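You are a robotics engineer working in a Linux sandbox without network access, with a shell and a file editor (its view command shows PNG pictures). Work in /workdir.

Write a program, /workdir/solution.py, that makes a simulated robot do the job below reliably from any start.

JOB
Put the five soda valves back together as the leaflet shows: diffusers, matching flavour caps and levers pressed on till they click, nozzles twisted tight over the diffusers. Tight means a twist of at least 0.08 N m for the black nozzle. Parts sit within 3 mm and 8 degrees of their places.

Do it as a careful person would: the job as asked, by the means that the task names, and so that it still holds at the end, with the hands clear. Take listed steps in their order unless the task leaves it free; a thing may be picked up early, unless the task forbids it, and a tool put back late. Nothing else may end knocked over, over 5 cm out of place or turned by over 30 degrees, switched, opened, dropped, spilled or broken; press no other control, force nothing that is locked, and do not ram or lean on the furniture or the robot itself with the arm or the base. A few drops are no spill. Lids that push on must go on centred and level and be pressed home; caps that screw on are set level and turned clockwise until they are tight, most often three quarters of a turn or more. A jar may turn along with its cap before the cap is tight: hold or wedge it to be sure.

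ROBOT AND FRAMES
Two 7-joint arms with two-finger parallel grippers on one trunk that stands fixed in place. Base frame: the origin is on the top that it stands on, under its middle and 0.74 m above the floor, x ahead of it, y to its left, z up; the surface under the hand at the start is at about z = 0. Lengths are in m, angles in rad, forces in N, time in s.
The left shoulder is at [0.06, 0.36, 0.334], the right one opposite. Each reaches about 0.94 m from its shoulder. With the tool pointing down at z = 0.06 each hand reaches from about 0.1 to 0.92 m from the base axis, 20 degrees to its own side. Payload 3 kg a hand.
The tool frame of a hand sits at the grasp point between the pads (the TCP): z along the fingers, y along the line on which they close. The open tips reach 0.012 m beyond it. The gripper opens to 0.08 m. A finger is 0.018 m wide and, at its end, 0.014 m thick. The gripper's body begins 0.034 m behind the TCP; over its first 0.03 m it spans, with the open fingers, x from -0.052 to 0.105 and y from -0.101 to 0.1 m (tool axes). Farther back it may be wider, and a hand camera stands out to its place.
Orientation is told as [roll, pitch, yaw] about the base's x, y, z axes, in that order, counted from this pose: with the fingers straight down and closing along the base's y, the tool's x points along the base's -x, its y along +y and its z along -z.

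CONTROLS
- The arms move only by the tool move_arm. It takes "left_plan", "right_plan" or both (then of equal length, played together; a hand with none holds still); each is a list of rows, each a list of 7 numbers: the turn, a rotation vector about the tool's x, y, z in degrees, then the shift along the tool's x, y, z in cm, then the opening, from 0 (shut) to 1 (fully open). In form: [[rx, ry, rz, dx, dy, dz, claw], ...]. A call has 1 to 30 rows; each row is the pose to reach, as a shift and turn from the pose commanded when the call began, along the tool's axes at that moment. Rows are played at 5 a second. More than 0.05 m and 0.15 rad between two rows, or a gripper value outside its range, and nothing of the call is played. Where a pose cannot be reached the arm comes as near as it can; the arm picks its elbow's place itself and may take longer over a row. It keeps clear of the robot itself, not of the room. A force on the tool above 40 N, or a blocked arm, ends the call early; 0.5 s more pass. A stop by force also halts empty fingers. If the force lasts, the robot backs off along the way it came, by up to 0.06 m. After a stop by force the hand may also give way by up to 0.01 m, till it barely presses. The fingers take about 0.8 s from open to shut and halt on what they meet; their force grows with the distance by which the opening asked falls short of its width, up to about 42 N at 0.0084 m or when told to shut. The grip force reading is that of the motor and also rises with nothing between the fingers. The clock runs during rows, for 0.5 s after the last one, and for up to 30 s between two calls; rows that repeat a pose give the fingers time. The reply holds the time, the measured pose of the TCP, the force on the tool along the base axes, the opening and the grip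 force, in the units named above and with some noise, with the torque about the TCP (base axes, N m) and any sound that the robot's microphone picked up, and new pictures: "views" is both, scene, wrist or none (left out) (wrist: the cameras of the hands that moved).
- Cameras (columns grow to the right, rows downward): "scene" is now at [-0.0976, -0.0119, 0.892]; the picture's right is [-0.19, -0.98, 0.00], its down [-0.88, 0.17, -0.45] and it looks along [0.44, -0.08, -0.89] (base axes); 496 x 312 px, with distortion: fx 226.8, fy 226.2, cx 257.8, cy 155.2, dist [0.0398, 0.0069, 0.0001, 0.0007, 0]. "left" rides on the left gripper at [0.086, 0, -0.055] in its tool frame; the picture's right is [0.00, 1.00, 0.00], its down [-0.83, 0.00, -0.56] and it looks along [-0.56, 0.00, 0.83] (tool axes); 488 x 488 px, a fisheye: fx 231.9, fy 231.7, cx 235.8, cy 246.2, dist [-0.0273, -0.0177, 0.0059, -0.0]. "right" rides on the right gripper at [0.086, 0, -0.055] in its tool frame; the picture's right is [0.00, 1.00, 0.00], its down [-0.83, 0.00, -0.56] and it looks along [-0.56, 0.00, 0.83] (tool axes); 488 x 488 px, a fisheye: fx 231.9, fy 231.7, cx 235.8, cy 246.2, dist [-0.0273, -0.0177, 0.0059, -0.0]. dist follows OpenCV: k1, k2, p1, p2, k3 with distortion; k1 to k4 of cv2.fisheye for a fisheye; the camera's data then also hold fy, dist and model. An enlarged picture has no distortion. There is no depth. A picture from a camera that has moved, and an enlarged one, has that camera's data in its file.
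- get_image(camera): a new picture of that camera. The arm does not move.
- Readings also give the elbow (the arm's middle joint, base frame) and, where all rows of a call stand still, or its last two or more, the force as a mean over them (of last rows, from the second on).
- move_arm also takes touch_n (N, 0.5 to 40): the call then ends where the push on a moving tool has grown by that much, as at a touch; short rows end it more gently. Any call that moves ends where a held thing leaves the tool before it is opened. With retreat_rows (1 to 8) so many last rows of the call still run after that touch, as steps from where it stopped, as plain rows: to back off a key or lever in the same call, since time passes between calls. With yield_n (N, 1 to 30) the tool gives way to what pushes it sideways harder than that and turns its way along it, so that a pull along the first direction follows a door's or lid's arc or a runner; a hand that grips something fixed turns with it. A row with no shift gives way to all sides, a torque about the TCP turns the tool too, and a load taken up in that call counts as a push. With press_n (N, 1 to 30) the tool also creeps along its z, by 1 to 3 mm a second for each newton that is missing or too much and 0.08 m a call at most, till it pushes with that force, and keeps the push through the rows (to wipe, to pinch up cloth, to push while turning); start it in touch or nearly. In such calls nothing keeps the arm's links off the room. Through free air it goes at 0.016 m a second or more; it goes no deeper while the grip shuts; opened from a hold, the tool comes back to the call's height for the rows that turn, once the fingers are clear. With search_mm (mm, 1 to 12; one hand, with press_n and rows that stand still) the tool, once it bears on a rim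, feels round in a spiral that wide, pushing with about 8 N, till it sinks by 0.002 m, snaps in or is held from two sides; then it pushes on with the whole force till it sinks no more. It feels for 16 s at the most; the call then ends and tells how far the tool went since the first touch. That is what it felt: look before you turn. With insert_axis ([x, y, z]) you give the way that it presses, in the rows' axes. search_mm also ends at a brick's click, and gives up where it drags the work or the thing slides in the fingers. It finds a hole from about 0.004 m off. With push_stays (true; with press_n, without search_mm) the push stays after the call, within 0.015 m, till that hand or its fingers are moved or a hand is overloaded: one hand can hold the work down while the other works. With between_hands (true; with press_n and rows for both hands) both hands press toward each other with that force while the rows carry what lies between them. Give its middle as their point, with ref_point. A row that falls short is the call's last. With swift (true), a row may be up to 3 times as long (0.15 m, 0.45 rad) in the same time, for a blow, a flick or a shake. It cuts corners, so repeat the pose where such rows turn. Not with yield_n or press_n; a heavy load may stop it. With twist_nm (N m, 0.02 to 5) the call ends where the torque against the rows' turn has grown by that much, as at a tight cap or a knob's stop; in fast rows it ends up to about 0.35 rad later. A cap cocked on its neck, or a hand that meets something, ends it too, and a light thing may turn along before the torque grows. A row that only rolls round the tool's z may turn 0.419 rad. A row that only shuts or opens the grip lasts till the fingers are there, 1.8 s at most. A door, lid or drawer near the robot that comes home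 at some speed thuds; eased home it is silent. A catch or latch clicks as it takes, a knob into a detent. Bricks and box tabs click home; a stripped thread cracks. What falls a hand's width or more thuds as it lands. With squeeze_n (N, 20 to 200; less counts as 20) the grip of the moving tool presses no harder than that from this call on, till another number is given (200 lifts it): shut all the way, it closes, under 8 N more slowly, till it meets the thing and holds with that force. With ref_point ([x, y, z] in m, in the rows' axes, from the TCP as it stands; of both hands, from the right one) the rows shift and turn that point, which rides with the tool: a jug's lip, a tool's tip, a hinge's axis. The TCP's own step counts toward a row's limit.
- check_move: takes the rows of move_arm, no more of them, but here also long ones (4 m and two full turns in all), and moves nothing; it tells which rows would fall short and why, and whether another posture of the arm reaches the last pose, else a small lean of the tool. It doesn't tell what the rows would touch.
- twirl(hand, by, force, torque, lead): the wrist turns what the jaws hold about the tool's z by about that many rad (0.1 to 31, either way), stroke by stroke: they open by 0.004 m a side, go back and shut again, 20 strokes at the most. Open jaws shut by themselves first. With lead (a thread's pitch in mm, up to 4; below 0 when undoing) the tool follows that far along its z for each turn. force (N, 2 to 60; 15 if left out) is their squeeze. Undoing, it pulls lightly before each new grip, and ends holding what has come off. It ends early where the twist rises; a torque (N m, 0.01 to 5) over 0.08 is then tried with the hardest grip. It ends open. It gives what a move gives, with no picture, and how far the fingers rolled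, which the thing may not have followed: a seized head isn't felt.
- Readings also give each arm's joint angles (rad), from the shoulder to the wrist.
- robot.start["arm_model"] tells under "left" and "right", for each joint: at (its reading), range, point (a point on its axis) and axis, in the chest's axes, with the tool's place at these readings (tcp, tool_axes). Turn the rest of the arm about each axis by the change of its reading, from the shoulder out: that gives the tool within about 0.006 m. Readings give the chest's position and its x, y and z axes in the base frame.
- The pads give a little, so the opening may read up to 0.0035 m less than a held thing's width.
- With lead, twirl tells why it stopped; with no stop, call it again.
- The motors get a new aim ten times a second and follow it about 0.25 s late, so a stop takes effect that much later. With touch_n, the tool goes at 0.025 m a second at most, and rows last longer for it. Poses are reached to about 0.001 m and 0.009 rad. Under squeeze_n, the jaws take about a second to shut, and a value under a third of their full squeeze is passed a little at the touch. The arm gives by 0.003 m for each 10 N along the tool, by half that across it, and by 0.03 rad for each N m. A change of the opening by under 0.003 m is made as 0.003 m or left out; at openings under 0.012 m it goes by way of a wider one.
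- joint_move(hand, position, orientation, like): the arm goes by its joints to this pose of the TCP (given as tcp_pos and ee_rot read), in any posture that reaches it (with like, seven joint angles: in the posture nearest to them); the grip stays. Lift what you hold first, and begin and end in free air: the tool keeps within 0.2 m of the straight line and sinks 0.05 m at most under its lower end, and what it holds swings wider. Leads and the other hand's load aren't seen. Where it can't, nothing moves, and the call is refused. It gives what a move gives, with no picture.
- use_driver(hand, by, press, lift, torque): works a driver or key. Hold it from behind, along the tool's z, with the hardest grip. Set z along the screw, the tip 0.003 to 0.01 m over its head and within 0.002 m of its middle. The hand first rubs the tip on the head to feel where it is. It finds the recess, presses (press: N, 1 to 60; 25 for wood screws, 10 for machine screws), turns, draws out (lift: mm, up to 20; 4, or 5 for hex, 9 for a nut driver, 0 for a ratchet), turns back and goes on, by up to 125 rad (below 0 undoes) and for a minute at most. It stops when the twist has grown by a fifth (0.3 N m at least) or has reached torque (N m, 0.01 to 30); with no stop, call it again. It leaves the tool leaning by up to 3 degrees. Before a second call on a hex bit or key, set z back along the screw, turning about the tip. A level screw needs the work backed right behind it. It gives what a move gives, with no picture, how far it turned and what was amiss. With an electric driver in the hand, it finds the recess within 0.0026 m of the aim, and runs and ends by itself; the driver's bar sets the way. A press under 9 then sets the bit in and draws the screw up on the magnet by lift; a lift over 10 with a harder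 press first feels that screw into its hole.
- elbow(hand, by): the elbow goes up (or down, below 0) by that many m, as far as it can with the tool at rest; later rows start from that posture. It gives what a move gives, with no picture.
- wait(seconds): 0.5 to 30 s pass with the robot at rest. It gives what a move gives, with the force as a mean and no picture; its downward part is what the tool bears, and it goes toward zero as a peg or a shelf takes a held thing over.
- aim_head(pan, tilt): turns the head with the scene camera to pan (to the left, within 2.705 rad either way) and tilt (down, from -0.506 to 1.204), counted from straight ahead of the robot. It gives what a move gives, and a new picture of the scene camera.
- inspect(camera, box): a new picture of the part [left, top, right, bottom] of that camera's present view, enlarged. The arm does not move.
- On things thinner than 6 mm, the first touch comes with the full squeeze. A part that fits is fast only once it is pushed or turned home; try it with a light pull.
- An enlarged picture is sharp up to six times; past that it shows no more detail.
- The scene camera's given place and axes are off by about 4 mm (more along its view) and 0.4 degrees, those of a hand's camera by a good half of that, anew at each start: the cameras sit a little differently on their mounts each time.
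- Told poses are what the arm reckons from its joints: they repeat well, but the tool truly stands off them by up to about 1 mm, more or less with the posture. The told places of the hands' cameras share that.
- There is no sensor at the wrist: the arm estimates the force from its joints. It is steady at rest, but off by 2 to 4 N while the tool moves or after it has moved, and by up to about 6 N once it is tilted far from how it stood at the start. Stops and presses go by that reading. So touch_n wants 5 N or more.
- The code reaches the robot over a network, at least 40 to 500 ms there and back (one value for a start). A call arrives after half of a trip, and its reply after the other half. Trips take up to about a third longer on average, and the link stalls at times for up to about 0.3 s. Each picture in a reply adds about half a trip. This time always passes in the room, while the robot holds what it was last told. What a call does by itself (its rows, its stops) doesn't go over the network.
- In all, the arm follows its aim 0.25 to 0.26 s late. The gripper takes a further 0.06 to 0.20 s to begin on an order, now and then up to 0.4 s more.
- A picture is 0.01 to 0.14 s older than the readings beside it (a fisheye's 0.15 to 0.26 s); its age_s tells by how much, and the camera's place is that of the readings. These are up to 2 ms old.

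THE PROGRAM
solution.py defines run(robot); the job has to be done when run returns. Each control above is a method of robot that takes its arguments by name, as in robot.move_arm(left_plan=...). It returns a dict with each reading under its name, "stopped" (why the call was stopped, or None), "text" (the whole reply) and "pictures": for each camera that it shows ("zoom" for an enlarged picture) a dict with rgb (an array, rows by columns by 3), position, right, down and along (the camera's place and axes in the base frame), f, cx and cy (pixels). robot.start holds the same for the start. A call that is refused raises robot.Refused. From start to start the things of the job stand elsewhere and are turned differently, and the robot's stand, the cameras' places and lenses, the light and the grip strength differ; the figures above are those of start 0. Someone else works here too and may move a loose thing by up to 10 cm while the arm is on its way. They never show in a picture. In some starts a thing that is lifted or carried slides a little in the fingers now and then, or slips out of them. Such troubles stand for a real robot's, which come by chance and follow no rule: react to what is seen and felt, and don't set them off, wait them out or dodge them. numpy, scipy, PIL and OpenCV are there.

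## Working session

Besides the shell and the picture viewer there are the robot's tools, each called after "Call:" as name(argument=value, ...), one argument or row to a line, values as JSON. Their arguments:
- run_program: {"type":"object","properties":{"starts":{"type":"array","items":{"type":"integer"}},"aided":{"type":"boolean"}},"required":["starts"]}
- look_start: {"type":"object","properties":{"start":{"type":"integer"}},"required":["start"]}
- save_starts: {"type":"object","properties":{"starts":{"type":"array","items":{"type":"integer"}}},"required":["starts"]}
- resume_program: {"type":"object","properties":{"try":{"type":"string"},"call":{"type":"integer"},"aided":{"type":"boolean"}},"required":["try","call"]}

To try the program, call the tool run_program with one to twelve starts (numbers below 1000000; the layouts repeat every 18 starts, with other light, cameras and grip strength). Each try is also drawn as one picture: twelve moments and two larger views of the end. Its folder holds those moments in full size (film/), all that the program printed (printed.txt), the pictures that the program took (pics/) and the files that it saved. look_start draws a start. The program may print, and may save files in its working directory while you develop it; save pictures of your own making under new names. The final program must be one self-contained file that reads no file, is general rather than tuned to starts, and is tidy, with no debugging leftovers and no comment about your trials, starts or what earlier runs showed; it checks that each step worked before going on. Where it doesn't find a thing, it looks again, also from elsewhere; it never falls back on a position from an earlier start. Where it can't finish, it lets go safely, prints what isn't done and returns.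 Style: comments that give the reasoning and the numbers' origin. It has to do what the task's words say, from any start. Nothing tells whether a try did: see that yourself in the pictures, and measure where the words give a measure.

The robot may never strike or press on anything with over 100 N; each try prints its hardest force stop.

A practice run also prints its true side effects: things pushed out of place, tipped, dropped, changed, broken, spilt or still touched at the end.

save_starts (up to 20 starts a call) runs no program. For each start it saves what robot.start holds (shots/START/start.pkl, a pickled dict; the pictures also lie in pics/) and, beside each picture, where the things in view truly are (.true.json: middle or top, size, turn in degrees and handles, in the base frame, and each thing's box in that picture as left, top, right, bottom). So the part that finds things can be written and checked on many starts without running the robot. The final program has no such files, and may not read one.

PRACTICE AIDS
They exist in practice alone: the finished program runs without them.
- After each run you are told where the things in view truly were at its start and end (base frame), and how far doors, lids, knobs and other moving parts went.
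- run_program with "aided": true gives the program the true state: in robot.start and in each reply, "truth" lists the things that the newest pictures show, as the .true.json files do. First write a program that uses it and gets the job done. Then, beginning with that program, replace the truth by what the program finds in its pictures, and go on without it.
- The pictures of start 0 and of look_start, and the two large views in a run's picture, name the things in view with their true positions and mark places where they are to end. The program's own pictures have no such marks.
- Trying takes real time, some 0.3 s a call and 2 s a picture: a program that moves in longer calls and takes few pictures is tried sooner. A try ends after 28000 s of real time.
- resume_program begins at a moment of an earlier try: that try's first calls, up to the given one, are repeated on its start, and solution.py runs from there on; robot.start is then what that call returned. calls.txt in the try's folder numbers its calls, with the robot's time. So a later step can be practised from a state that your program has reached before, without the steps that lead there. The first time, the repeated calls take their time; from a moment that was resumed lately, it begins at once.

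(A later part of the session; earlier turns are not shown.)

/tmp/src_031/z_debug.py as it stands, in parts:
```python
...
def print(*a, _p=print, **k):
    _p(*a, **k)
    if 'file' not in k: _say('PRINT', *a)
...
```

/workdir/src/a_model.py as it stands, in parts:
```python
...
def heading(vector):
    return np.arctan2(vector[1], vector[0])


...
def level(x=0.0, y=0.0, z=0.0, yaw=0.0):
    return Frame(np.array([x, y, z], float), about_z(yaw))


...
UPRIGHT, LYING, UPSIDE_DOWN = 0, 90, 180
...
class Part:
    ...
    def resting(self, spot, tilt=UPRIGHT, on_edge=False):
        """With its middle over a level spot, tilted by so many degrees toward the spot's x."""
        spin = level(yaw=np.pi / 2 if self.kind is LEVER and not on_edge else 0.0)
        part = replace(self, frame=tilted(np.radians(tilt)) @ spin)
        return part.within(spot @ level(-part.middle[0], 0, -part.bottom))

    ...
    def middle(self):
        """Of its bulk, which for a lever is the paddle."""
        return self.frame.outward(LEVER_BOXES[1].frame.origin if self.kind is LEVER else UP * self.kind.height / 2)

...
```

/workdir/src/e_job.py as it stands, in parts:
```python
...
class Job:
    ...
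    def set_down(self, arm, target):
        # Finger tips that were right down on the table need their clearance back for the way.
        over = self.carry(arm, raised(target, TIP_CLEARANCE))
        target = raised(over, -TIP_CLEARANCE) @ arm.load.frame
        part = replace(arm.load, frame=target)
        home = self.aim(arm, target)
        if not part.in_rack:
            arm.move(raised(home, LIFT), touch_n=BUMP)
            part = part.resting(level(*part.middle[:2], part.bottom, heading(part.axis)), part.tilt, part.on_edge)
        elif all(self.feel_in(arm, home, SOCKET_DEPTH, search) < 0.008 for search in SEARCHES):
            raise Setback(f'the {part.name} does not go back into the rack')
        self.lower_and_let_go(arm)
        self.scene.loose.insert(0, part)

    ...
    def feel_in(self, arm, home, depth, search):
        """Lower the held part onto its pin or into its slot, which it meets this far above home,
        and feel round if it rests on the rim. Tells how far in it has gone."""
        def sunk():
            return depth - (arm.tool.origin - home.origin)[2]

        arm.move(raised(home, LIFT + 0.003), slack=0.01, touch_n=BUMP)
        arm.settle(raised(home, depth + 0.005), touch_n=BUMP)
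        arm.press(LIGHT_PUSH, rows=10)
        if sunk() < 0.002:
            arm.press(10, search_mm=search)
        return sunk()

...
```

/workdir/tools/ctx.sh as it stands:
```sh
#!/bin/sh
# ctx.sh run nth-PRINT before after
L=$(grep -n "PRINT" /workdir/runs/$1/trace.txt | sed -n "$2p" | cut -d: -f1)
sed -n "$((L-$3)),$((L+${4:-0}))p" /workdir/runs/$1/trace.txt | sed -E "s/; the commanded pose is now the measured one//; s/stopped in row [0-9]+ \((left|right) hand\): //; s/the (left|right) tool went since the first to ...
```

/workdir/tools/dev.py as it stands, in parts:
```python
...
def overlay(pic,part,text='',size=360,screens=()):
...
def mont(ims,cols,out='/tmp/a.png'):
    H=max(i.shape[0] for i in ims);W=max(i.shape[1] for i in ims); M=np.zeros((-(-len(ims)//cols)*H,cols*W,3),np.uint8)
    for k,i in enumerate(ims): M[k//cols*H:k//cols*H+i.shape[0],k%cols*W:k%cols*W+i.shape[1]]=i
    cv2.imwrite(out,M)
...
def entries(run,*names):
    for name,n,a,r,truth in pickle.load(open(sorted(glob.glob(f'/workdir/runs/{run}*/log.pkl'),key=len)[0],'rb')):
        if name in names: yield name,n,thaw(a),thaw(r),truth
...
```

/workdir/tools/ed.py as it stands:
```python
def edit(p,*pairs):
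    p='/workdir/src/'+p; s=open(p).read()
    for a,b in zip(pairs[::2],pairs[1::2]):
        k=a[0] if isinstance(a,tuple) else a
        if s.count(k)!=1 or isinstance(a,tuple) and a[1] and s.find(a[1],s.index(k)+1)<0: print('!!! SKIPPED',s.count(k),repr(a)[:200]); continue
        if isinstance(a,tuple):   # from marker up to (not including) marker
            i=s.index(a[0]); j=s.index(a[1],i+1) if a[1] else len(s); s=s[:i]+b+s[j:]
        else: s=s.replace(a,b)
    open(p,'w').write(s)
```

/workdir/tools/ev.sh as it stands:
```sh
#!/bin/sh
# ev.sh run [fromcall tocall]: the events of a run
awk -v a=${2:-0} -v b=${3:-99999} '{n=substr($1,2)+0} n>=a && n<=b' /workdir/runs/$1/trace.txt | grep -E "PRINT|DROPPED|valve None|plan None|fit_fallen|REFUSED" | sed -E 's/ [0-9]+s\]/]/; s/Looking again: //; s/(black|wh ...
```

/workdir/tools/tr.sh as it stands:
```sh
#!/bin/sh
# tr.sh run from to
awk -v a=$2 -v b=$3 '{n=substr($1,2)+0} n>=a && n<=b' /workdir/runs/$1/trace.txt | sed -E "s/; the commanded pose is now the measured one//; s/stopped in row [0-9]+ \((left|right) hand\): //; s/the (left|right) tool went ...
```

```bash
cd /workdir; W=200 tools/ev.sh 032_start84 | head -12; grep -E "find_parts" runs/032_start84/trace.txt | head -6 | sed -E 's/(white|black) [a-z]+ \[[^]]*\]//g; s/'"'"', //g' | cut -c1-330; grep -n "green" runs/032_start84/trace.txt | grep -v find_parts | head -8 | cut -c1-250
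```

```text
[76] plan green cap [0.144 -0.436] right to [0.38 0.344 0. ] grips 3 pitch 56 cost 8.64
[83] fit_fallen green cap [0.154 -0.445 0.012 ] sup 0.15 axis [-0.95 -0.3 0. ] vs truth [102.5 -32.8 3. ] tilt 0
[83] PRINT the green cap is not where it was
[281] PRINT the nozzle has slid to the very tips of the fingers
[648] plan None
[648] PRINT no cap is in view and in reach
[682] plan None
[682] PRINT no cap is in view and in reach
[710] plan None
[710] PRINT no cap is in view and in reach
[736] plan None
[736] PRINT no cap is in view and in reach
[15 15s] find_parts [''red cap [ 0.492 -0.57 ]''green cap [ 0.14  -0.436]'blue cap [ 0.272 -0.312]'''brown cap [ 0.296 -0.454]'orange cap [ 0.198 -0.196]'''''''] 5.5s
[76 86s] find_parts [''blue cap [ 0.274 -0.312]'red cap [ 0.498 -0.572]'green cap [ 0.144 -0.436]''''orange cap [ 0.2   -0.196]'brown cap [ 0.302 -0.456]'''''''blue cap [ 0.5   -0.368]'] 4.9s
[92 119s] find_parts [''blue cap [ 0.274 -0.312]'red cap [ 0.498 -0.572]''''orange cap [ 0.2   -0.196]'brown cap [ 0.302 -0.456]'''''''] 3.9s
[114 155s] find_parts ['blue cap [ 0.274 -0.312]'red cap [ 0.498 -0.572]'''''orange cap [ 0.2   -0.196]'brown cap [ 0.302 -0.456]'''''''] 6.8s
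[304 480s] find_parts [''red cap [ 0.498 -0.572]'blue cap [ 0.274 -0.312]''''orange cap [ 0.2   -0.196]'brown cap [ 0.302 -0.456]''] 5.6s
[326 515s] find_parts ['blue cap [ 0.274 -0.312]'red cap [ 0.498 -0.572]''orange cap [ 0.2   -0.196]''''brown cap [ 0.3   -0.456]'''] 4.2s
40:[72 86s] ring_flavours ['red', 'green', 'blue', 'orange', 'brown'] 0.3s
44:[76 86s] plan green cap [ 0.144 -0.436] right valve None to [0.38  0.344 0.   ] grips 3 pitch 56 cost 8.64 19.6s
49:[83 105s] fit_resting green cap [ 0.1507 -0.4459  0.0085] sup 0.12 moved [ 6.7 -9.9  0. ] axis [0. 0. 1.] vs truth [ 98.7 -32.9  -0.5] tilt 0 green flavour cap 0.3s
50:[83 105s] fit_fallen green cap [ 0.1545 -0.4458  0.012 ] sup 0.15 moved [10.5 -9.8  3.5] axis [-0.95 -0.3   0.  ] vs truth [102.5 -32.8   3. ] tilt 0 green flavour cap 10.5s
51:[83 105s] PRINT Looking again: the green cap is not where it was
714:[958 1581s] PRINT Not done: the cap of the green valve.
716:[958 1581s] PRINT Not done: the lever of the green valve.
```

View /workdir/runs/032_start84/film.png

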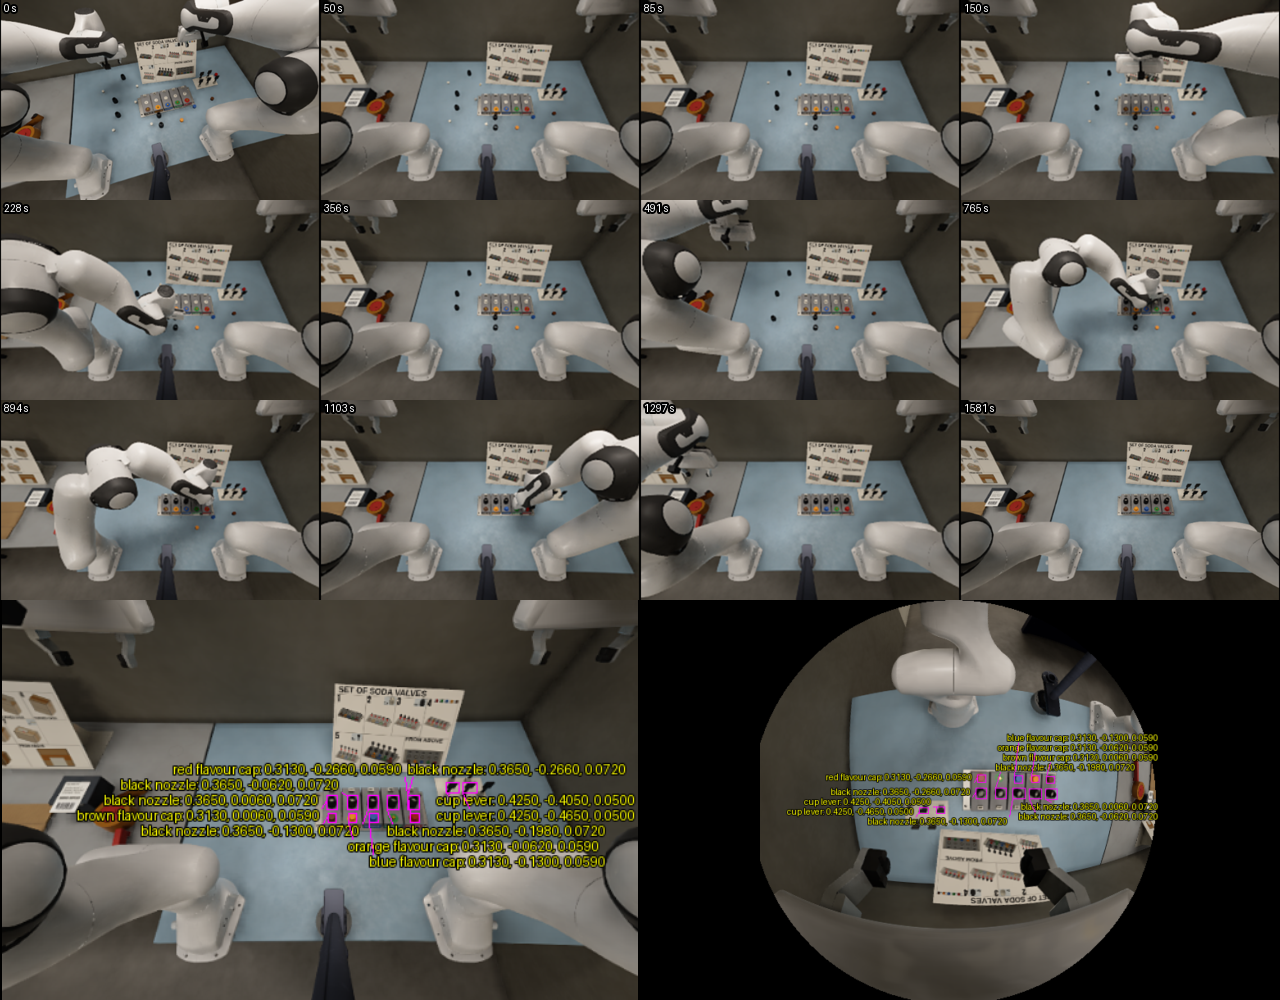

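```bash
cd /workdir; for r in 86 87 79 73 72 75; do echo == $r; W=150 tools/ev.sh 032_start$r | grep -v REFUSED | head -30; done; grep -c "hardest press" runs/032*/trace.txt | tr '\n' ' '
```

```text
== 86
[76] plan orange cap [0.208 -0.33 ] left to [0.6 0.234 0. ] grips 1 pitch -8 cost 32.06
[84] plan orange cap [0.206 -0.329] left to [0.6 0.234 0. ] grips 2 pitch -10 cost 32.65
[150] fit_fallen diffuser [0.139 0.040 0.011 ] sup 0.69 axis [0. 0. 1.] vs truth [-0.8 -1.1 0. ] tilt 0 diffuser
[250] PRINT the diffuser does not go on
[280] PRINT the diffuser is not on its seat
[631] plan blue cap [0.554 -0.564] right to [0.36 0.114 0. ] grips 31 pitch 0 cost 1.12
[694] plan green cap [0.25 -0.67] right to [0.36 0.114 0. ] grips 32 pitch 0 cost 1.08
[894] PRINT calls 894 clock 1442.6 real 1390
== 87
[214] plan diffuser [0.183 0.381] left to [0.32 0.37 0. ] grips 7 pitch 56 cost 7.31
[549] PRINT the fingers missed the brown cap
[567] fit_fallen brown cap [0.526 -0.276 0.008] sup 0.86 axis [0. 0. 1.] vs truth [-0.5 -0.5 -0.5] tilt 0
[789] PRINT calls 789 clock 1306.9 real 1218
== 79
[85] plan diffuser [0.182 0.334] right to [0.66 -0.43 0. ] grips 2 pitch -32 cost 13.28
[96] PRINT the right arm does not get there
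[113] fit_fallen diffuser [0.275 0.314 0.011 ] sup 0.84 axis [0. 0. 1.] vs truth [0.2 0.3 0. ] tilt 0 diffuser
[113] plan green cap [0.546 -0.338] right to [0.64 -0.53 0. ] grips 1 pitch 0 cost 10.50
[436] PRINT the nozzle slipped out of the fingers
[453] fit_fallen nozzle [0.549 0.562 0.017 ] sup 0.99 axis [-0.89 0.46 0. ] vs truth [0.2 0.8 -0. ] tilt 90 nozzle
[453] plan nozzle [0.549 0.562] left to [0.398 0.31 0.017 ] grips 1 pitch 48 cost 25.29
[478] plan nozzle [0.398 0.288] right to [0.132 0.15 0.005] grips 1 pitch -16 cost 8.86
[490] plan nozzle [0.39 0.287] right to [0.132 0.15 0.005] grips 1 pitch -16 cost 8.86
[562] fit_fallen nozzle [0.137 0.149 0.021] sup 0.45 axis [0. 0. 1.] vs truth [-1. -1.2 -0.5] tilt 0 nozzle
[562] PRINT the nozzle is not where it was
[580] fit_fallen nozzle [0.139 0.150 0.021] sup 0.95 axis [0. 0. 1.] vs truth [1. -0.3 -0.5] tilt 0 nozzle
[592] PRINT the nozzle slipped out of the fingers
[608] fit_fallen nozzle [0.254 0.209 0.017 ] sup 0.75 axis [0.87 0.49 0. ] vs truth [0.4 -0.1 -0. ] tilt 90 nozzle
[608] plan nozzle [0.254 0.209] right to [0.292 0.33 0.005] grips 1 pitch -16 cost 13.37
[642] fit_fallen nozzle [0.296 0.326 0.021] sup 0.49 axis [0. 0. -1.] vs truth [-3. -2.2 -0.5] tilt 0 nozzle
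[642] PRINT the nozzle is not where it was
[656] fit_fallen nozzle [0.299 0.328 0.021] sup 0.87 axis [0. 0. 1.] vs truth [0.6 -0.7 -0.5] tilt 0 nozzle
[997] PRINT calls 997 clock 1891.3 real 2012
== 73
[395] PRINT stopped in row 5 (right hand): the held thing left the tool; the commanded pose is now the measured one
[411] fit_fallen nozzle [0.270 0.315 0.021] sup 0.91 axis [0. 0. 1.] vs truth [-0.4 0.8 -0.5] tilt 0 nozzle
[423] PRINT the nozzle slipped out of the fingers
[437] fit_fallen nozzle [0.304 0.287 0.021] sup 0.93 axis [0. 0. 1.] vs truth [-0.1 0.1 -0.5] tilt 0 nozzle
[448] PRINT stopped in row 5 (right hand): the held thing left the tool; the commanded pose is now the measured one
[465] fit_fallen nozzle [0.279 0.149 0.017 ] sup 0.92 axis [0.36 0.93 0. ] vs truth [0.2 -0.5 -0. ] tilt 90 nozzle
[465] plan nozzle [0.279 0.149] right to [0.272 0.226 0.005] grips 1 pitch -16 cost 8.90
[501] fit_fallen nozzle [0.274 0.225 0.021] sup 0.39 axis [0. 0. -1.] vs truth [-5. -0.8 -0.5] tilt 0 nozzle
[501] PRINT the nozzle is not where it was
[516] fit_fallen nozzle [0.279 0.226 0.021] sup 0.90 axis [0. 0. 1.] vs truth [0.1 0.3 -0.5] tilt 0 nozzle
[845] PRINT calls 845 clock 1356.7 real 1479
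== 72
[187] plan nozzle [0.268 0.016] left to [0.6 0.274 0. ] grips 4 pitch 0 cost 1.96
[379] PRINT the nozzle slipped out of the fingers
[396] fit_fallen nozzle [0.106 0.098 0.017 ] sup 0.90 axis [0.61 -0.79 0. ] vs truth [-0.1 -0.5 -0. ] tilt 90 nozzle
[396] plan nozzle [0.106 0.098] right to [0.238 0.214 0.017 ] grips 1 pitch 24 cost 22.13
[424] plan nozzle [0.238 0.192] right to [0.596 0.274 0.003 ] grips 1 pitch 48 cost 9.04
[659] plan red cap [0.366 -0.474] right to [0.4 0.314 0. ] grips 3 pitch 32 cost 3.40
[863] PRINT calls 863 clock 1410.4 real 1437
== 75
[576] PRINT the right arm does not get there
[771] PRINT calls 771 clock 1410.1 real 1265
runs/032_start72/trace.txt:0 runs/032_start73/trace.txt:0 runs/032_start74/trace.txt:0 runs/032_start75/trace.txt:0 runs/032_start79/trace.txt:0 runs/032_start84/trace.txt:0 runs/032_start86/trace.txt:0 runs/032_start87/trace.txt:0 runs/032_start88/trace.txt:0 
```

```bash
cd /workdir; W=230 tools/ctx.sh 032_start86 1 48 1 | grep -v "joint\|wait"
```

```text
[199 328s] . move_ l  [0.3161 -0.2976 0.1319] [-0.009 0.007 -0.005] [-0.6 0.1 2.2] 0.0281 j3 0.028  
[200 328s] fit_seated white diffuser [ 0.3145 -0.2982  0.0683] sup 0.86 moved [0.  0.4 1.2] axis [0. 0. 1.] vs truth [-0.5 -0.2  1.3] tilt 0 white diffuser 0.2s
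[200 328s] plan white diffuser [ 0.178 -0.186] left valve 4 to [ 0.3151 -0.0946  0.056 ] grips 11 pitch 8 cost 2.37 8.5s
[201 334s] . move_ l  [0.3161 -0.2976 0.1319] [-0.009 0.007 -0.005] [-0.4 0.0 2.0] 0.0281 j3 0.028  
[205 342s] fit_resting white diffuser [ 0.1764 -0.186 0.011 ] sup 0.87 moved [-1.6  0. 0. ] axis [0. 0. 1.] vs truth [-0.6  0. 0. ] tilt 0 white diffuser 0.1s
[207 344s] . move_ l  [0.1765 -0.1857 0.0455] [0.004 0.138 0.176] [1.1 1.0 0.0] 0.0281 j3 0.035  
[208 346s] . move_ l {'touch_n': 12} [0.1767 -0.1855 0.0165] [0.0 0.14 0.171] [-2.0 0.5 0.6] 0.0281 j3 0.049  
[209 347s] . move_ l  [0.1767 -0.1855 0.0165] [0.0 0.14 0.171] [-1.7 0.6 0.7] 0.017 j3 0.049  
[210 348s] . move_ l  [0.1817 -0.1848 0.0808] [0.0 0.14 0.171] [-0.7 1.1 0.1] 0.017 j3 0.03  
[214 352s] fit_block [ 0.06 -0.35  0.11] 0.2s
[215 352s] fit_held white diffuser [ 0.3195 -0.0954  0.1311] sup 0.66 moved [ 0.  -0.3  0. ] axis [0. 0. 1.] vs truth [-0.5 -0.4  0.1] tilt 0 white diffuser 0.7s
[216 355s] . move_ l {'touch_n': 12} [0.3148 -0.0944 0.1065] [0.002 0.134 0.004] [-0.4 1.2 0.8] 0.017 j3 -0.016  
[217 357s] . move_ l {'touch_n': 12} [0.3157 -0.0936 0.089] [0.0 0.143 0.003] [0.0 0.4 1.3] 0.017 j3 -0.005  
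[218 358s] . move_ l {'touch_n': 12} [0.3149 -0.0948 0.0887] [0.002 0.143 0.003] [0.8 1.5 0.9] 0.017 j3 -0.005  
[219 361s] . move_ l {'press_n': 6} [0.3151 -0.0948 0.0818] [0.002 0.143 0.003] [-2.3 2.4 5.7] 0.017 j3 -0.002  
[220 363s] . move_ l {'press_n': 8} [0.3151 -0.0947 0.0817] [0.002 0.143 0.003] [-3.0 3.3 8.0] 0.017 j3 -0.002  
[221 365s] . move_ l {'press_n': 16} [0.3153 -0.0948 0.0815] [0.002 0.143 0.003] [-5.1 6.3 17.4] 0.017 j3 -0.003  
[222 366s] . move_ l {'press_n': 22} [0.3161 -0.0947 0.0794] [0.002 0.141 0.005] [-2.1 7.5 19.8] 0.017 j3 -0.003  
[223 367s] . move_ l {'press_n': 28} [0.316 -0.0942 0.0698] [0.0 0.143 0.003] [0.6 0.3 4.0] 0.0166 j3 0.002 ['the force on the tool passed its limit at 40 N (the readings are from after the stop)'] 
[224 369s] . move_ l {'press_n': 6} [0.316 -0.0943 0.0695] [0.0 0.143 0.003] [0.5 1.1 5.8] 0.0166 j3 0.002  
[225 370s] . move_ l {'touch_n': 12} [0.3161 -0.094 0.0801] [0.002 0.143 0.003] [0.1 1.5 0.1] 0.0166 j3 0.0  
[226 373s] . move_ l {'touch_n': 12} [0.321 -0.0935 0.1447] [0.002 0.143 0.003] [-0.1 -0.6 0.8] 0.0166 j3 -0.012  
[227 373s] fit_block [-0.03 -0.12 -0.09] 0.1s
[228 373s] fit_held white diffuser [ 0.3206 -0.094 0.1392] sup 0.56 moved [ 0.  -0.2 -0. ] axis [ 0. -0.  1.] vs truth [-0.4  0.  -4.8] tilt 6 white diffuser 0.7s
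[229 376s] . move_ l {'touch_n': 12} [0.3145 -0.0946 0.1062] [0.0 0.143 0.003] [0.1 0.0 0.2] 0.0166 j3 0.003  
[230 378s] . move_ l {'touch_n': 12} [0.3153 -0.094 0.0881] [0.002 0.136 0.004] [-0.1 0.4 0.8] 0.0166 j3 0.005  
[231 379s] . move_ l {'touch_n': 12} [0.3152 -0.0941 0.0893] [0.002 0.136 0.004] [-0.4 0.2 0.8] 0.0166 j3 0.005  
[232 382s] . move_ l {'press_n': 6} [0.3158 -0.0937 0.0743] [0.002 0.136 0.005] [1.6 -1.2 1.9] 0.0166 j3 0.01  
[233 383s] . move_ l {'press_n': 16} [0.3159 -0.0942 0.0693] [0.002 0.133 0.005] [0.0 5.0 15.2] 0.0166 j3 0.01  
[234 384s] . move_ l {'press_n': 22} [0.3159 -0.0943 0.0693] [0.004 0.131 0.005] [-1.6 7.6 20.7] 0.0166 j3 0.01  
[235 386s] . move_ l {'press_n': 28} [0.3159 -0.0943 0.0693] [0.003 0.129 0.007] [-3.3 10.5 28.2] 0.0166 j3 0.009  
[236 387s] . move_ l {'press_n': 6} [0.3159 -0.0942 0.0694] [0.002 0.134 0.005] [1.9 1.5 6.0] 0.0166 j3 0.014  
[237 388s] . move_ l {'touch_n': 12} [0.3146 -0.0938 0.0792] [0.002 0.136 0.003] [1.7 -0.4 -0.2] 0.0166 j3 0.012  
[238 392s] . move_ l {'touch_n': 12} [0.3191 -0.0935 0.144] [0.004 0.136 0.003] [-0.5 0.1 1.0] 0.0166 j3 0.002  
[239 392s] fit_block [ 0.24 -0.27 -0.03] 0.1s
[240 392s] fit_held white diffuser [ 0.3187 -0.0937  0.1385] sup 0.58 moved [-0. 0.3  0. ] axis [-0. -0.  1.] vs truth [-0.3  0.3 -4.5] tilt 2 white diffuser 0.5s
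[241 395s] . move_ l {'touch_n': 12} [0.3152 -0.0949 0.1056] [-0.002 0.141 0.002] [0.0 -0.2 0.4] 0.0166 j3 0.019  
[242 396s] . move_ l {'touch_n': 12} [0.3154 -0.0942 0.0888] [-0.002 0.141 0.002] [0.1 -1.0 1.4] 0.0166 j3 0.024  
[243 399s] . move_ l {'press_n': 6} [0.3155 -0.0946 0.0775] [-0.002 0.141 0.002] [-0.2 1.4 7.1] 0.0166 j3 0.028  
[244 401s] . move_ l {'press_n': 8} [0.3155 -0.0945 0.0774] [-0.002 0.141 0.002] [-0.5 1.6 7.0] 0.0166 j3 0.028  
[245 403s] . move_ l {'press_n': 16} [0.3156 -0.0945 0.0774] [-0.002 0.141 0.002] [-2.2 4.3 14.7] 0.0166 j3 0.028  
[246 404s] . move_ l {'press_n': 22} [0.3157 -0.0942 0.0697] [-0.002 0.141 0.002] [1.0 2.5 3.9] 0.0166 j3 0.03  
[247 405s] . move_ l {'press_n': 28} [0.3156 -0.0943 0.0694] [0.0 0.138 0.003] [-5.3 10.5 26.7] 0.0166 j3 0.028  
[248 407s] . move_ l {'press_n': 6} [0.3156 -0.0943 0.0697] [-0.002 0.141 0.002] [0.2 2.8 5.5] 0.0166 j3 0.031  
[249 408s] . move_ l {'touch_n': 12} [0.3155 -0.0942 0.0806] [-0.002 0.141 0.002] [1.0 1.0 -1.0] 0.0166 j3 0.03  
[250 411s] . move_ l {'touch_n': 12} [0.32 -0.094 0.1451] [-0.002 0.141 0.002] [-0.2 0.1 -0.2] 0.0166 j3 0.023  
[250 411s] PRINT Looking again: the white diffuser does not go on
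[251 412s] . move_ l {'touch_n': 12} [0.3199 -0.0939 0.1575] [-0.002 0.141 0.002] [0.6 0.1 0.1] 0.0166 j3 0.023  
```

```bash
cd /workdir; cat > tools/sunk.py <<'E'
import re,glob,sys,collections,numpy as np
D=collections.defaultdict(list)
for f in sorted(sum((glob.glob(f'/workdir/runs/{p}*/trace.txt') for p in sys.argv[1:]),[])):
    L=open(f).read().split('\n'); kind=None
    Z=lambda l: float(re.search(r'\[(-?[\d.]+), (-?[\d.]+), (-?[\d.]+)\]',l).group(3))
    for i,l in enumerate(L):
        if 'fit_held' in l and 'fit_block' in L[i-1]: kind=l.split()[4]
        if kind and "{'press_n': 6}" in l and 'touch_n' in L[i-1]:
            s=Z(L[i-1])-0.005-Z(l); j=i+1; seq=[]
            while 'press_n' in L[j]: seq.append((re.search(r"press_n': (\d+)",L[j]).group(1)+('s' if 'search' in L[j] else '')+('!' if '40 N' in L[j] else '')+('c' if re.search('click|snap',L[j]) else ''),round((Z(L[i-1])-0.005-Z(L[j]))*1000,1))); j+=1
            D[kind].append((round(s*1000,1),f.split('/')[3],l.split()[0],seq)); kind=None
for k,v in D.items():
    print(k,len(v),sorted(collections.Counter(int(np.floor(x[0])) for x in v).items()))
    for x in v:
        if (k!='nozzle' and x[0]<4) or x[0]<1 or any('!' in s[0] for s in x[3]): print('   ',*x[:3],' '.join(f'{a}:{b}' for a,b in x[3]))
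E
python tools/sunk.py 028 029 030 031 032 | cut -c1-170 | head -70
```

```text
diffuser 207 [(-1, 1), (0, 2), (1, 29), (2, 24), (3, 6), (4, 9), (5, 15), (6, 6), (7, 8), (8, 14), (9, 43), (10, 49), (11, 1)]
    1.0 028_start21 [157 10s:9.1 16:9.3 22c:10.4 6:10.4
    -0.4 028_start21 [217 10s:8.7 16:9.1 22c:9.7 6:9.6
    2.2 028_start29 [96 10sc:11.4 16:11.4 6:11.4
    2.0 028_start31 [155 8:9.7 16c:10.9 6:10.9
    1.8 028_start31 [187 10s:10.1 16:10.4 22c:11.3 6:11.3
    2.2 028_start34 [133 10s:9.9 16c:11.2 6:11.3
    0.9 028_start34 [238 10s:9.3 16:9.5 22c:10.5 6:10.5
    2.9 028_start36 [92 8:9.7 16c:10.1 6:10.7
    2.4 028_start36 [143 8:5.9 16:10.3 22c:11.4 6:11.4
    1.5 028_start37 [91 10s:9.5 16c:10.7 6:10.7
    0.6 028_start37 [215 10s:8.8 16:9.1 22c:10.1 6:10.2
    1.6 028_start39 [127 10s:9.6 16:9.9 22c:11.9 6:11.9
    2.3 028_start39 [161 10s:10.1 16c:12.3 6:12.4
    3.9 028_start4 [93 8:10.0 16:10.2 22c:11.1 6:11.1
    2.4 028_start42 [103 10sc:11.2 16:11.3 6:11.3
    1.8 028_start42 [136 10s:10.0 16c:11.2 6:11.2
    1.0 028_start42 [163 10s:8.9 16:9.2 22c:10.2 6:10.1
    2.9 028_start43 [129 8:10.6 16:10.7 22c:12.2 6:12.2
    1.9 028_start43 [156 10s:10.0 16c:11.1 6:11.1
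    2.6 028_start43 [187 8:10.3 16c:11.4 6:11.3
    2.3 028_start43 [239 10s:10.5 16c:11.7 6:11.7
    2.7 029_start39 [268 8:2.8 16:9.9 22c:12.3 6:12.3
    2.7 029_start39 [303 8:10.1 16:10.3 22c:12.4 6:12.5
    1.7 029_start47 [181 10s:9.3 16:9.7 22c:10.4 6:10.4
    1.9 029_start49 [234 8:2.0 16:2.1 22:10.0 28c:11.6 6:11.6
    1.6 029_start49 [302 10s:9.6 16c:10.5 6:10.5
    2.1 030_start50 [249 10s:10.0 16c:11.3 6:11.3
    1.9 030_start52 [200 8:9.9 16c:10.7 6:10.7
    1.7 030_start53 [218 10s:9.2 16c:10.6 6:10.6
    2.7 030_start54 [508 8:2.7 16:10.2 22c:11.5 6:11.5
    1.7 030_start55 [97 10s:9.8 16c:10.9 6:10.9
    1.0 030_start55 [187 10s:9.5 16:9.8 22c:11.0 6:11.0
    2.8 030_start56 [216 8:9.1 16c:10.4 6:10.4
    1.3 030_start57 [137 10s:9.8 16c:11.1 6:11.1
    1.1 031_start58 [137 10s:8.9 16:9.3 22c:10.3 6:10.3
    2.3 031_start58 [220 10s:10.2 16c:11.5 6:11.6
    1.0 031_start59 [186 10s:9.1 16c:10.0 6:10.5
    3.5 031_start60 [302 8:10.7 16:10.8 22c:11.5 6:11.5
    1.3 031_start61 [194 10s:9.8 16c:11.0 6:11.0
    2.6 031_start62 [173 8:2.7 16c:11.6 6:11.6
    3.6 031_start62 [232 8:9.2 16:9.4 22c:10.6 6:10.7
    1.5 031_start63 [198 10sc:10.8 16:11.0 6:11.2
    3.2 031_start63 [226 8:9.4 16:9.6 22c:10.7 6:10.7
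    1.3 031_start65 [99 10sc:9.0 16:9.0 6:9.0
    3.2 031_start65 [125 8:9.8 16:10.0 22c:12.2 6:12.2
    1.7 032_start72 [96 10s:9.4 16c:10.1 6:10.7
    2.0 032_start72 [125 10s:10.0 16:10.2 22c:11.3 6:11.3
    2.9 032_start72 [154 8:9.6 16c:10.7 6:10.7
    1.2 032_start73 [97 10s:9.0 16:9.4 22c:12.2 6:12.3
    1.7 032_start73 [126 10s:9.5 16:9.9 22c:12.2 6:12.3
    2.5 032_start73 [181 8:10.1 16:10.3 22c:11.5 6:11.6
    2.9 032_start74 [164 8:10.7 16c:11.6 6:11.6
    1.9 032_start74 [223 10s:10.2 16c:11.2 6:11.2
    2.4 032_start74 [251 8:7.1 16c:11.3 6:11.3
    2.6 032_start75 [143 8:2.6 16:2.7 22c:11.9 6:12.0
    1.9 032_start75 [201 8:9.6 16c:10.8 6:10.9
    3.1 032_start75 [237 8:10.4 16:10.6 22c:11.6 6:11.7
    1.7 032_start84 [254 10s:9.9 16c:11.0 6:11.0
    2.0 032_start86 [166 10s:10.2 16:10.7 22c:12.4 6:12.5
    1.9 032_start86 [193 10s:10.4 16:10.8 22c:12.9 6:12.9
    1.9 032_start86 [219 8:2.0 16:2.2 22:4.3 28!:13.9 6:14.2
    1.8 032_start88 [260 8:3.7 16:9.8 22c:10.9 6:11.0
nozzle 203 [(-2, 2), (0, 1), (1, 5), (2, 63), (3, 107), (4, 21), (14, 1), (19, 1), (24, 1), (25, 1)]
    -1.9 028_start4 [348 10s:3.2
    -1.8 030_start53 [449 10s:-1.8
    0.6 030_start55 [363 10s:2.8
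cap 190 [(-2, 1), (-1, 4), (0, 3), (1, 5), (2, 8), (3, 11), (4, 10), (5, 10), (6, 13), (7, 36), (8, 70), (9, 18), (10, 1)]
    3.2 028_start21 [494 8:8.1 16c:9.3 6:9.3
    0.5 028_start21 [522 10sc:8.8 16:8.8 6:8.8
```

```bash
cd /workdir; python tools/sunk.py 028 029 030 031 032 | cut -c1-140 | sed -n '/^cap/,$p' | awk '/^[a-z]/ || /22|28|!/' | head -40; W=230 tools/tr.sh 032_start73 386 396 | grep -v wait;  W=230 tools/tr.sh 032_start73 411 423 | grep -v "wait\|fit_rest"; W=230 tools/tr.sh 032_start73 437 448 | grep -v "wait\|fit_rest\|joint"
```

```text
cap 190 [(-2, 1), (-1, 4), (0, 3), (1, 5), (2, 8), (3, 11), (4, 10), (5, 10), (6, 13), (7, 36), (8, 70), (9, 18), (10, 1)]
    3.2 028_start21 [494 8:8.1 16c:9.3 6:9.3
    0.5 028_start21 [522 10sc:8.8 16:8.8 6:8.8
    3.0 028_start21 [555 8c:9.6 16:9.6 6:9.6
    3.7 028_start31 [479 8:7.5 16c:8.5 6:8.6
    -0.4 028_start34 [461 10sc:6.5 16:6.5 6:6.5
    3.7 028_start34 [493 8:5.6 16c:6.7 6:6.7
    3.5 028_start36 [543 8:8.1 16c:9.1 6:9.1
    2.1 028_start39 [504 10sc:9.1 16:9.2 6:9.2
    2.6 028_start4 [444 10sc:9.6 16:9.6 6:9.6
    -0.7 028_start4 [474 10sc:9.8 16:9.8 6:9.8
    -1.7 028_start4 [536 10sc:8.6 16:8.6 6:8.6
lever 147 [(1, 4), (2, 1), (3, 11), (4, 13), (5, 6), (6, 8), (7, 7), (8, 4), (9, 5), (10, 11), (11, 5), (12, 6), (13, 6), (14, 34), (15, 26)
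    3.7 028_start21 [734 8:15.5 16:15.8 22c:16.7 6:17.0
    3.2 028_start34 [614 8:12.5 16:15.1 22c:16.2 6:16.3
    3.9 028_start34 [714 8:14.9 16:15.0 22c:16.2 6:16.2
    3.3 028_start34 [742 8:14.2 16:15.2 22c:16.2 6:16.2
    3.3 028_start37 [673 8:11.9 16:16.2 22c:16.9 6:16.9
    3.0 028_start4 [606 8:13.9 16:14.4 22c:15.4 6:15.4
    1.1 028_start4 [632 10sc:16.4 16:16.4 6:16.4
    1.0 028_start4 [689 10s:16.7 16c:17.9 6:17.9
    1.2 028_start4 [713 10s:16.9 16:17.2 22c:18.1 6:18.2
    3.6 029_start49 [952 8:14.4 16:14.6 22c:15.3 6:15.3
    3.4 030_start57 [696 8:14.4 16:14.7 22c:15.4 6:15.4
    3.4 030_start57 [788 8:13.7 16:15.2 22c:16.1 6:16.1
    3.2 031_start60 [1059 8:11.6 16:15.4 22c:16.3 6:16.4
    1.6 031_start62 [700 8:8.7 16:14.2 22c:15.1 6:15.1
[386 641s] . joint r  [0.5089 -0.024 0.4209] [-0.037 0.244 0.206] [-0.2 -0.7 0.7] 0.0441 j3 0.009  
[387 643s] . joint r  [0.2782 0.3173 0.0824] [-0.003 0.14 0.349] [0.2 0.2 -1.0] 0.0441 j3 0.016  
[390 644s] fit_resting black nozzle [0.2729 0.3145 0.0215] sup 0.84 moved [-1.1 -1.5  0. ] axis [0. 0. 1.] vs truth [-0.1  0.5 -0.5] tilt 0 black nozzle 0.1s
[392 647s] . move_ r  [0.2735 0.3152 0.0476] [0.0 0.141 0.349] [0.1 -1.0 -0.1] 0.0441 j3 0.023  
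[393 649s] . move_ r {'touch_n': 12} [0.2729 0.3145 0.0179] [0.002 0.141 0.349] [-0.5 -0.3 0.6] 0.0441 j3 0.026  
[394 650s] . move_ r  [0.2729 0.3145 0.018] [0.002 0.141 0.349] [-0.5 -0.5 0.5] 0.033 j3 0.026  
[395 652s] . move_ r  [0.2777 0.3156 0.0831] [0.005 0.136 0.347] [-0.6 0.5 -0.3] 0.0179 j3 0.026 ['the held thing left the tool'] 
[395 652s] PRINT Looking again: the held thing left the tool
[396 653s] . move_ r {'touch_n': 12} [0.2778 0.316 0.0957] [0.005 0.136 0.349] [-1.2 0.5 -1.0] 0.0 j3 0.028  
[411 677s] fit_fallen black nozzle [0.2706 0.3158 0.0215] sup 0.91 moved [ 0.6 -0.2  0. ] axis [0. 0. 1.] vs truth [-0.4  0.8 -0.5] tilt 0 black nozzle 3.1s
[411 677s] plan black nozzle [0.2706 0.3158] right valve 1 to [ 0.365  -0.1981  0.05  ] grips 32 pitch 8 cost 2.20 3.9s
[412 686s] . move_ r  [0.269 0.3157 0.1069] [0.0 0.002 0.522] [0.7 -1.0 0.7] 0.0439 j3 0.028  
[413 688s] . move_ r {'touch_n': 12} [0.2992 0.3096 0.1382] [0.0 0.002 0.522] [-0.6 0.5 -1.5] 0.0439 j3 0.026  
[414 690s] . joint r  [0.275 0.3177 0.0831] [-0.002 0.138 0.351] [-0.1 -0.2 -0.3] 0.0439 j3 0.017  
[419 693s] . move_ r  [0.2709 0.3159 0.0475] [-0.002 0.14 0.345] [-0.5 -0.6 0.4] 0.0439 j3 0.023  
[420 695s] . move_ r {'touch_n': 12} [0.2703 0.3154 0.0178] [-0.002 0.14 0.345] [-0.7 1.0 2.4] 0.0439 j3 0.024  
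[421 697s] . move_ r  [0.2702 0.3155 0.0178] [-0.002 0.14 0.345] [-0.7 1.1 2.3] 0.0325 j3 0.024  
[422 699s] . move_ r  [0.2753 0.3164 0.0831] [-0.002 0.14 0.345] [-0.4 -0.4 -1.8] 0.0325 j3 0.026  
[423 700s] . joint r  [0.3305 0.264 0.0996] [-0.007 0.114 0.417] [3.7 -1.7 1.4] 0.0 j3 0.023 ['stopped (right hand): the held thing left the tool'] 
[423 700s] PRINT Looking again: the black nozzle slipped out of the fingers
[437 720s] fit_fallen black nozzle [0.3049 0.2871 0.0215] sup 0.93 moved [ 0.9 -0.9  0. ] axis [0. 0. 1.] vs truth [-0.1  0.1 -0.5] tilt 0 black nozzle 3.2s
[437 720s] plan black nozzle [0.3049 0.2871] right valve 1 to [ 0.365  -0.1981  0.05  ] grips 32 pitch 0 cost 1.51 4.5s
[438 728s] . move_ r  [0.3037 0.2877 0.1068] [0.002 -0.002 -0.004] [0.3 -0.9 0.4] 0.0439 j3 0.009  
[445 733s] . move_ r  [0.3047 0.2869 0.0482] [-0.002 0.0 0.003] [1.0 0.0 0.5] 0.0439 j3 0.014  
[446 735s] . move_ r {'touch_n': 12} [0.3048 0.2872 0.018] [-0.002 0.0 0.003] [0.5 -0.5 0.8] 0.0439 j3 0.012  
[447 737s] . move_ r  [0.3048 0.2872 0.0181] [-0.002 0.0 0.003] [0.5 -0.4 0.8] 0.0325 j3 0.012  
[448 738s] . move_ r  [0.3047 0.2873 0.0833] [-0.002 0.0 0.003] [-2.1 -0.1 -0.5] 0.0205 j3 0.016 ['the held thing left the tool'] 
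[448 738s] PRINT Looking again: the held thing left the tool
```

```bash
cd /workdir; for f in runs/02[5-9]*/trace.txt runs/03*/trace.txt; do awk -v f=$(echo $f | cut -d/ -f2) '/ plan /{k=$5} /DROPPED/{d=NR} /PRINT.*(slipped|left the tool|slid to)/{ if (NR-d>4) s=s" "k":"substr($1,2) } END{if(s) print f s}' $f; done
```

```text
028_start29 nozzle:370
028_start34 lever:634
029_start44 nozzle:495
029_start46 diffuser:302
029_start49 nozzle:476
030_start52 lever:865
030_start53 cap:487
030_start54 nozzle:206 nozzle:267 nozzle:616
031_start60 diffuser:258
031_start61 lever:831
031_start62 lever:884
031_start63 cap:612
031_start64 cap:483
032_start72 nozzle:379
032_start73 nozzle:395 nozzle:423 nozzle:448
032_start79 nozzle:436 nozzle:592
032_start84 nozzle:281
```

```bash
cd /workdir; cat > /tmp/t8.py <<'E'
import re,glob,collections,numpy as np
for f in sorted(glob.glob('/workdir/runs/02[89]*/trace.txt')+glob.glob('/workdir/runs/03*/trace.txt')):
    s=''
    for l in open(f):
        if 'fit_held' in l:
            m=re.search(r'moved \[([^]]*)\].*truth \[([^]]*)\] tilt (\d+)',l)
            if m:
                a=np.array(m.group(1).split(),float); b=np.array(m.group(2).split(),float); d=a-b
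                if np.abs(b).max()<30 and np.abs(d[2])>1.5: s+=f" {l.split()[4][0]}{l.split()[0][1:]}:{d[2]:.0f}"
        if 'PRINT' in l and re.search('slipped|left the tool',l): s+=' X'+l.split()[0][1:]
        if 'DROPPED' in l: s+=' D'
    print(f.split('/')[3][1:].replace('_start','/'),re.sub(r' D X\d+','',s),end=' | ')
E
python /tmp/t8.py; echo; for a in "030_start54 200 206" "030_start54 261 267" "030_start54 610 616" "032_start79 432 436" "032_start79 588 592" "032_start72 375 379" ; do echo $a; W=170 tools/tr.sh $a | grep -E "move_|joint" | tail -4; done
```

```text
28/21  | 28/29  n370:-10 | 28/31  | 28/34  d235:-4 c458:-2 X634 | 28/36  | 28/37  | 28/39  | 28/4  | 28/42  | 28/43  | 29/39  | 29/44  n495:-15 | 29/45  | 29/46  X302 c614:-2 | 29/47  | 29/49  X476 | 30/50  d161:-2 | 30/51  | 30/52  c615:-2 X865 | 30/53  d100:-2 n445:-5 X487 | 30/54  X206 X267 n616:-15 | 30/55  l797:-2 | 30/56  | 30/57  | 31/58  | 31/59  | 31/60  d236:-2 X258 | 31/61  X831 | 31/62  l765:6 l828:-19 X884 | 31/63  X612 c856:-4 | 31/64  d214:-2 X483 | 31/65  d96:-2 | 32/72  X379 | 32/73  X395 X423 X448 | 32/74  | 32/75  | 32/79  d293:-2 X436 X592 c715:-3 | 32/84  n281:-20 | 32/86  d228:5 d240:4 d257:4 | 32/87  | 32/88  | 
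030_start54 200 206
[203 313s] . move_ r  [0.2643 0.0148 0.0475] [0.0 -0.007 0.0] [0.8 -1.2 0.5] 0.044 j3 -0.007  
[204 315s] . move_ r {'touch_n': 12} [0.2643 0.0144 0.0184] [-0.002 0.002 -0.002] [0.5 -0.3 0.9] 0.044 j3 0.007  
[205 317s] . move_ r  [0.2643 0.0144 0.0185] [-0.002 0.002 -0.002] [0.4 -0.2 1.0] 0.0329 j3 0.007  
[206 318s] . move_ r  [0.2638 0.0135 0.0833] [-0.002 0.003 -0.002] [0.2 -0.5 -0.2] 0.0 j3 0.016 ['the held thing left the tool'] 
030_start54 261 267
[264 429s] . move_ l  [0.2447 -0.0341 0.0899] [0.0 0.002 -0.162] [0.4 0.4 -1.5] 0.0425 j3 0.051  
[265 430s] . joint l  [0.2452 -0.0339 0.1299] [0.0 0.002 -0.162] [0.4 0.2 -1.1] 0.0425 j3 0.063  
[266 433s] . joint l  [0.4392 0.0602 0.131] [0.0 0.003 -0.082] [1.9 1.6 -1.4] 0.0425 j3 0.017  
[267 434s] . joint l  [0.5603 0.2163 0.1303] [-0.009 0.004 -0.01] [0.9 1.4 0.1] 0.0 j3 0.012 ['stopped (left hand): the held thing left the tool'] 
030_start54 610 616
[610 1037s] . move_ l  [0.1712 0.0271 0.0824] [0.004 0.004 -0.523] [0.1 0.2 -0.3] 0.0326 j3 0.079  
[611 1038s] . joint l  [0.1712 0.0266 0.1303] [0.004 0.002 -0.523] [1.3 1.2 0.6] 0.0326 j3 0.093  
[612 1040s] . joint l  [0.3654 -0.1298 0.1327] [0.002 0.0 -0.78] [1.0 -0.1 -0.8] 0.0326 j3 0.03  
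032_start79 432 436
[433 810s] . move_ r  [0.2596 0.2533 0.0483] [0.0 -0.002 0.523] [-1.2 1.1 0.0] 0.0441 j3 0.017  
[434 812s] . move_ r {'touch_n': 12} [0.2601 0.2541 0.0176] [0.0 -0.002 0.523] [0.6 1.8 1.9] 0.0441 j3 0.017  
[435 814s] . move_ r  [0.2601 0.2542 0.0176] [0.003 0.005 0.524] [-0.4 1.9 1.2] 0.0331 j3 0.023  
[436 816s] . move_ r  [0.2603 0.2545 0.0832] [0.0 0.005 0.524] [0.1 0.4 0.1] 0.0 j3 0.028 ['the held thing left the tool'] 
032_start79 588 592
[589 1177s] . move_ r {'touch_n': 12} [0.1391 0.151 0.0175] [0.004 0.0 -0.344] [2.1 1.0 0.6] 0.0441 j3 0.016  
[590 1179s] . move_ r  [0.139 0.1509 0.0176] [0.004 0.0 -0.344] [2.1 1.0 0.6] 0.0328 j3 0.016  
[591 1180s] . move_ r  [0.1385 0.1504 0.0824] [0.004 0.0 -0.344] [-0.2 2.1 0.2] 0.0328 j3 0.024  
[592 1183s] . joint r  [0.2377 0.1494 0.0816] [-0.002 0.008 -0.344] [0.8 2.0 0.2] 0.0 j3 0.007 ['stopped (right hand): the held thing left the tool'] 
032_start72 375 379
[376 620s] . move_ l  [0.1714 0.0271 0.0177] [-0.004 -0.002 -0.524] [0.0 -0.3 1.4] 0.033 j3 0.003  
[377 621s] . move_ l  [0.1712 0.0272 0.0829] [-0.003 -0.002 -0.522] [-0.3 0.2 1.5] 0.033 j3 0.087  
[378 623s] . joint l  [0.1711 0.0268 0.1301] [-0.002 -0.002 -0.524] [0.7 -1.1 1.6] 0.033 j3 0.101  
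[379 624s] . joint l  [0.218 -0.0477 0.1395] [0.003 0.007 -0.667] [-1.3 -1.2 2.4] 0.0 j3 0.086 ['heard: thud' 'stopped (left hand): the held thing left the tool'] 
```

```bash
cd /workdir; cat > /tmp/t7.py <<'E'
exec(open('/workdir/tools/dev.py').read())
ims=[]
for run,ns in (('032_start79',(562,580,642)),('032_start73',(501,))):
  for name,n,a,r,truth in entries(run,'fit_resting'):
    if n in ns:
        print(n,a[1].frame.origin,r[0].frame.origin,r[1],a[1].axis, a[1].frame.axes)
        ims.append(overlay(a[0],r[0],str(n),size=300,screens=a[2]))
mont(ims,4,'/tmp/a.png')
E
python /tmp/t7.py
```

```text
562 [0.1255 0.1481 0.    ] [0.1357 0.1486 0.    ] 0.44860156939195184 [0. 0. 1.] [[-0.9659  0.2588  0.    ]
 [-0.2588 -0.9659  0.    ]
 [ 0.      0.      1.    ]]
580 [0.138 0.152 0.   ] [0.139  0.1507 0.    ] 0.9480207108027701 [0. 0. 1.] [[ 1. -0.  0.]
 [ 0.  1.  0.]
 [ 0.  0.  1.]]
642 [0.2855 0.3319 0.    ] [0.2969 0.3278 0.    ] 0.52916136613556 [0. 0. 1.] [[-0.9659 -0.2588  0.    ]
 [ 0.2588 -0.9659  0.    ]
 [ 0.      0.      1.    ]]
501 [0.2653 0.226  0.    ] [0.2757 0.2269 0.    ] 0.5076392806554485 [0. 0. 1.] [[-1. -0.  0.]
 [ 0. -1.  0.]
 [ 0.  0.  1.]]
```

View /tmp/a.png

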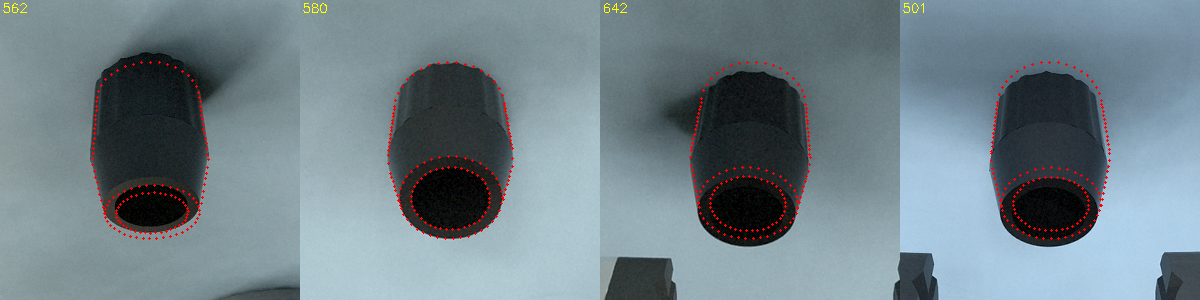

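```bash
cd /workdir/tools && python3 - <<'E'
from ed import edit
edit('e_job.py',
'''            part = part.resting(level(*part.middle[:2], part.bottom, heading(part.axis)), part.tilt, part.on_edge)
''','''            x, y, _ = target.origin if part.tilt == UPRIGHT else part.middle
            part = part.resting(level(x, y, part.bottom, heading(part.axis)), part.tilt, part.on_edge)
''',
'''        if sunk() < 0.002:
''','''        if sunk() < depth / 3:      # up to there it may only be on the chamfer
''')
E
cd ..; tools/build.sh; grep -E "REFUSED|CHECK" runs/032_start75/trace.txt | cut -c1-260 | head; W=200 tools/tr.sh 032_start75 570 577 | grep -v REFUSED | tail -6
```

```text
2080 solution.py
[574 1091s] . move_ r  [0.3128 -0.0297 0.1282] [-0.004 -0.001 0.0] [0.0 0.4 -0.4] 0.0341 j3 0.166  
[575 1091s] fit_seated blue cap [ 0.3128 -0.0294  0.0588] sup 0.85 moved [0. 0. 0.] axis [0. 0. 1.] vs truth [-0.2  0.6 -0.2] tilt 0 blue flavour cap 0.5s
[575 1091s] plan green cap [ 0.386 -0.4  ] right valve 1 to [ 0.3131 -0.0975  0.05  ] grips 1 pitch 32 cost 5.11 10.8s
[576 1097s] . move_ r  [0.3127 -0.0296 0.1281] [-0.004 -0.001 0.0] [0.0 0.5 -0.5] 0.0341 j3 0.166  
[576 1097s] PRINT Looking again: the right arm does not get there
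[577 1101s] . move_ r {'touch_n': 12} [0.3129 -0.0299 0.1935] [-0.004 -0.001 0.0] [0.5 -1.3 -1.3] 0.0341 j3 0.171  
```

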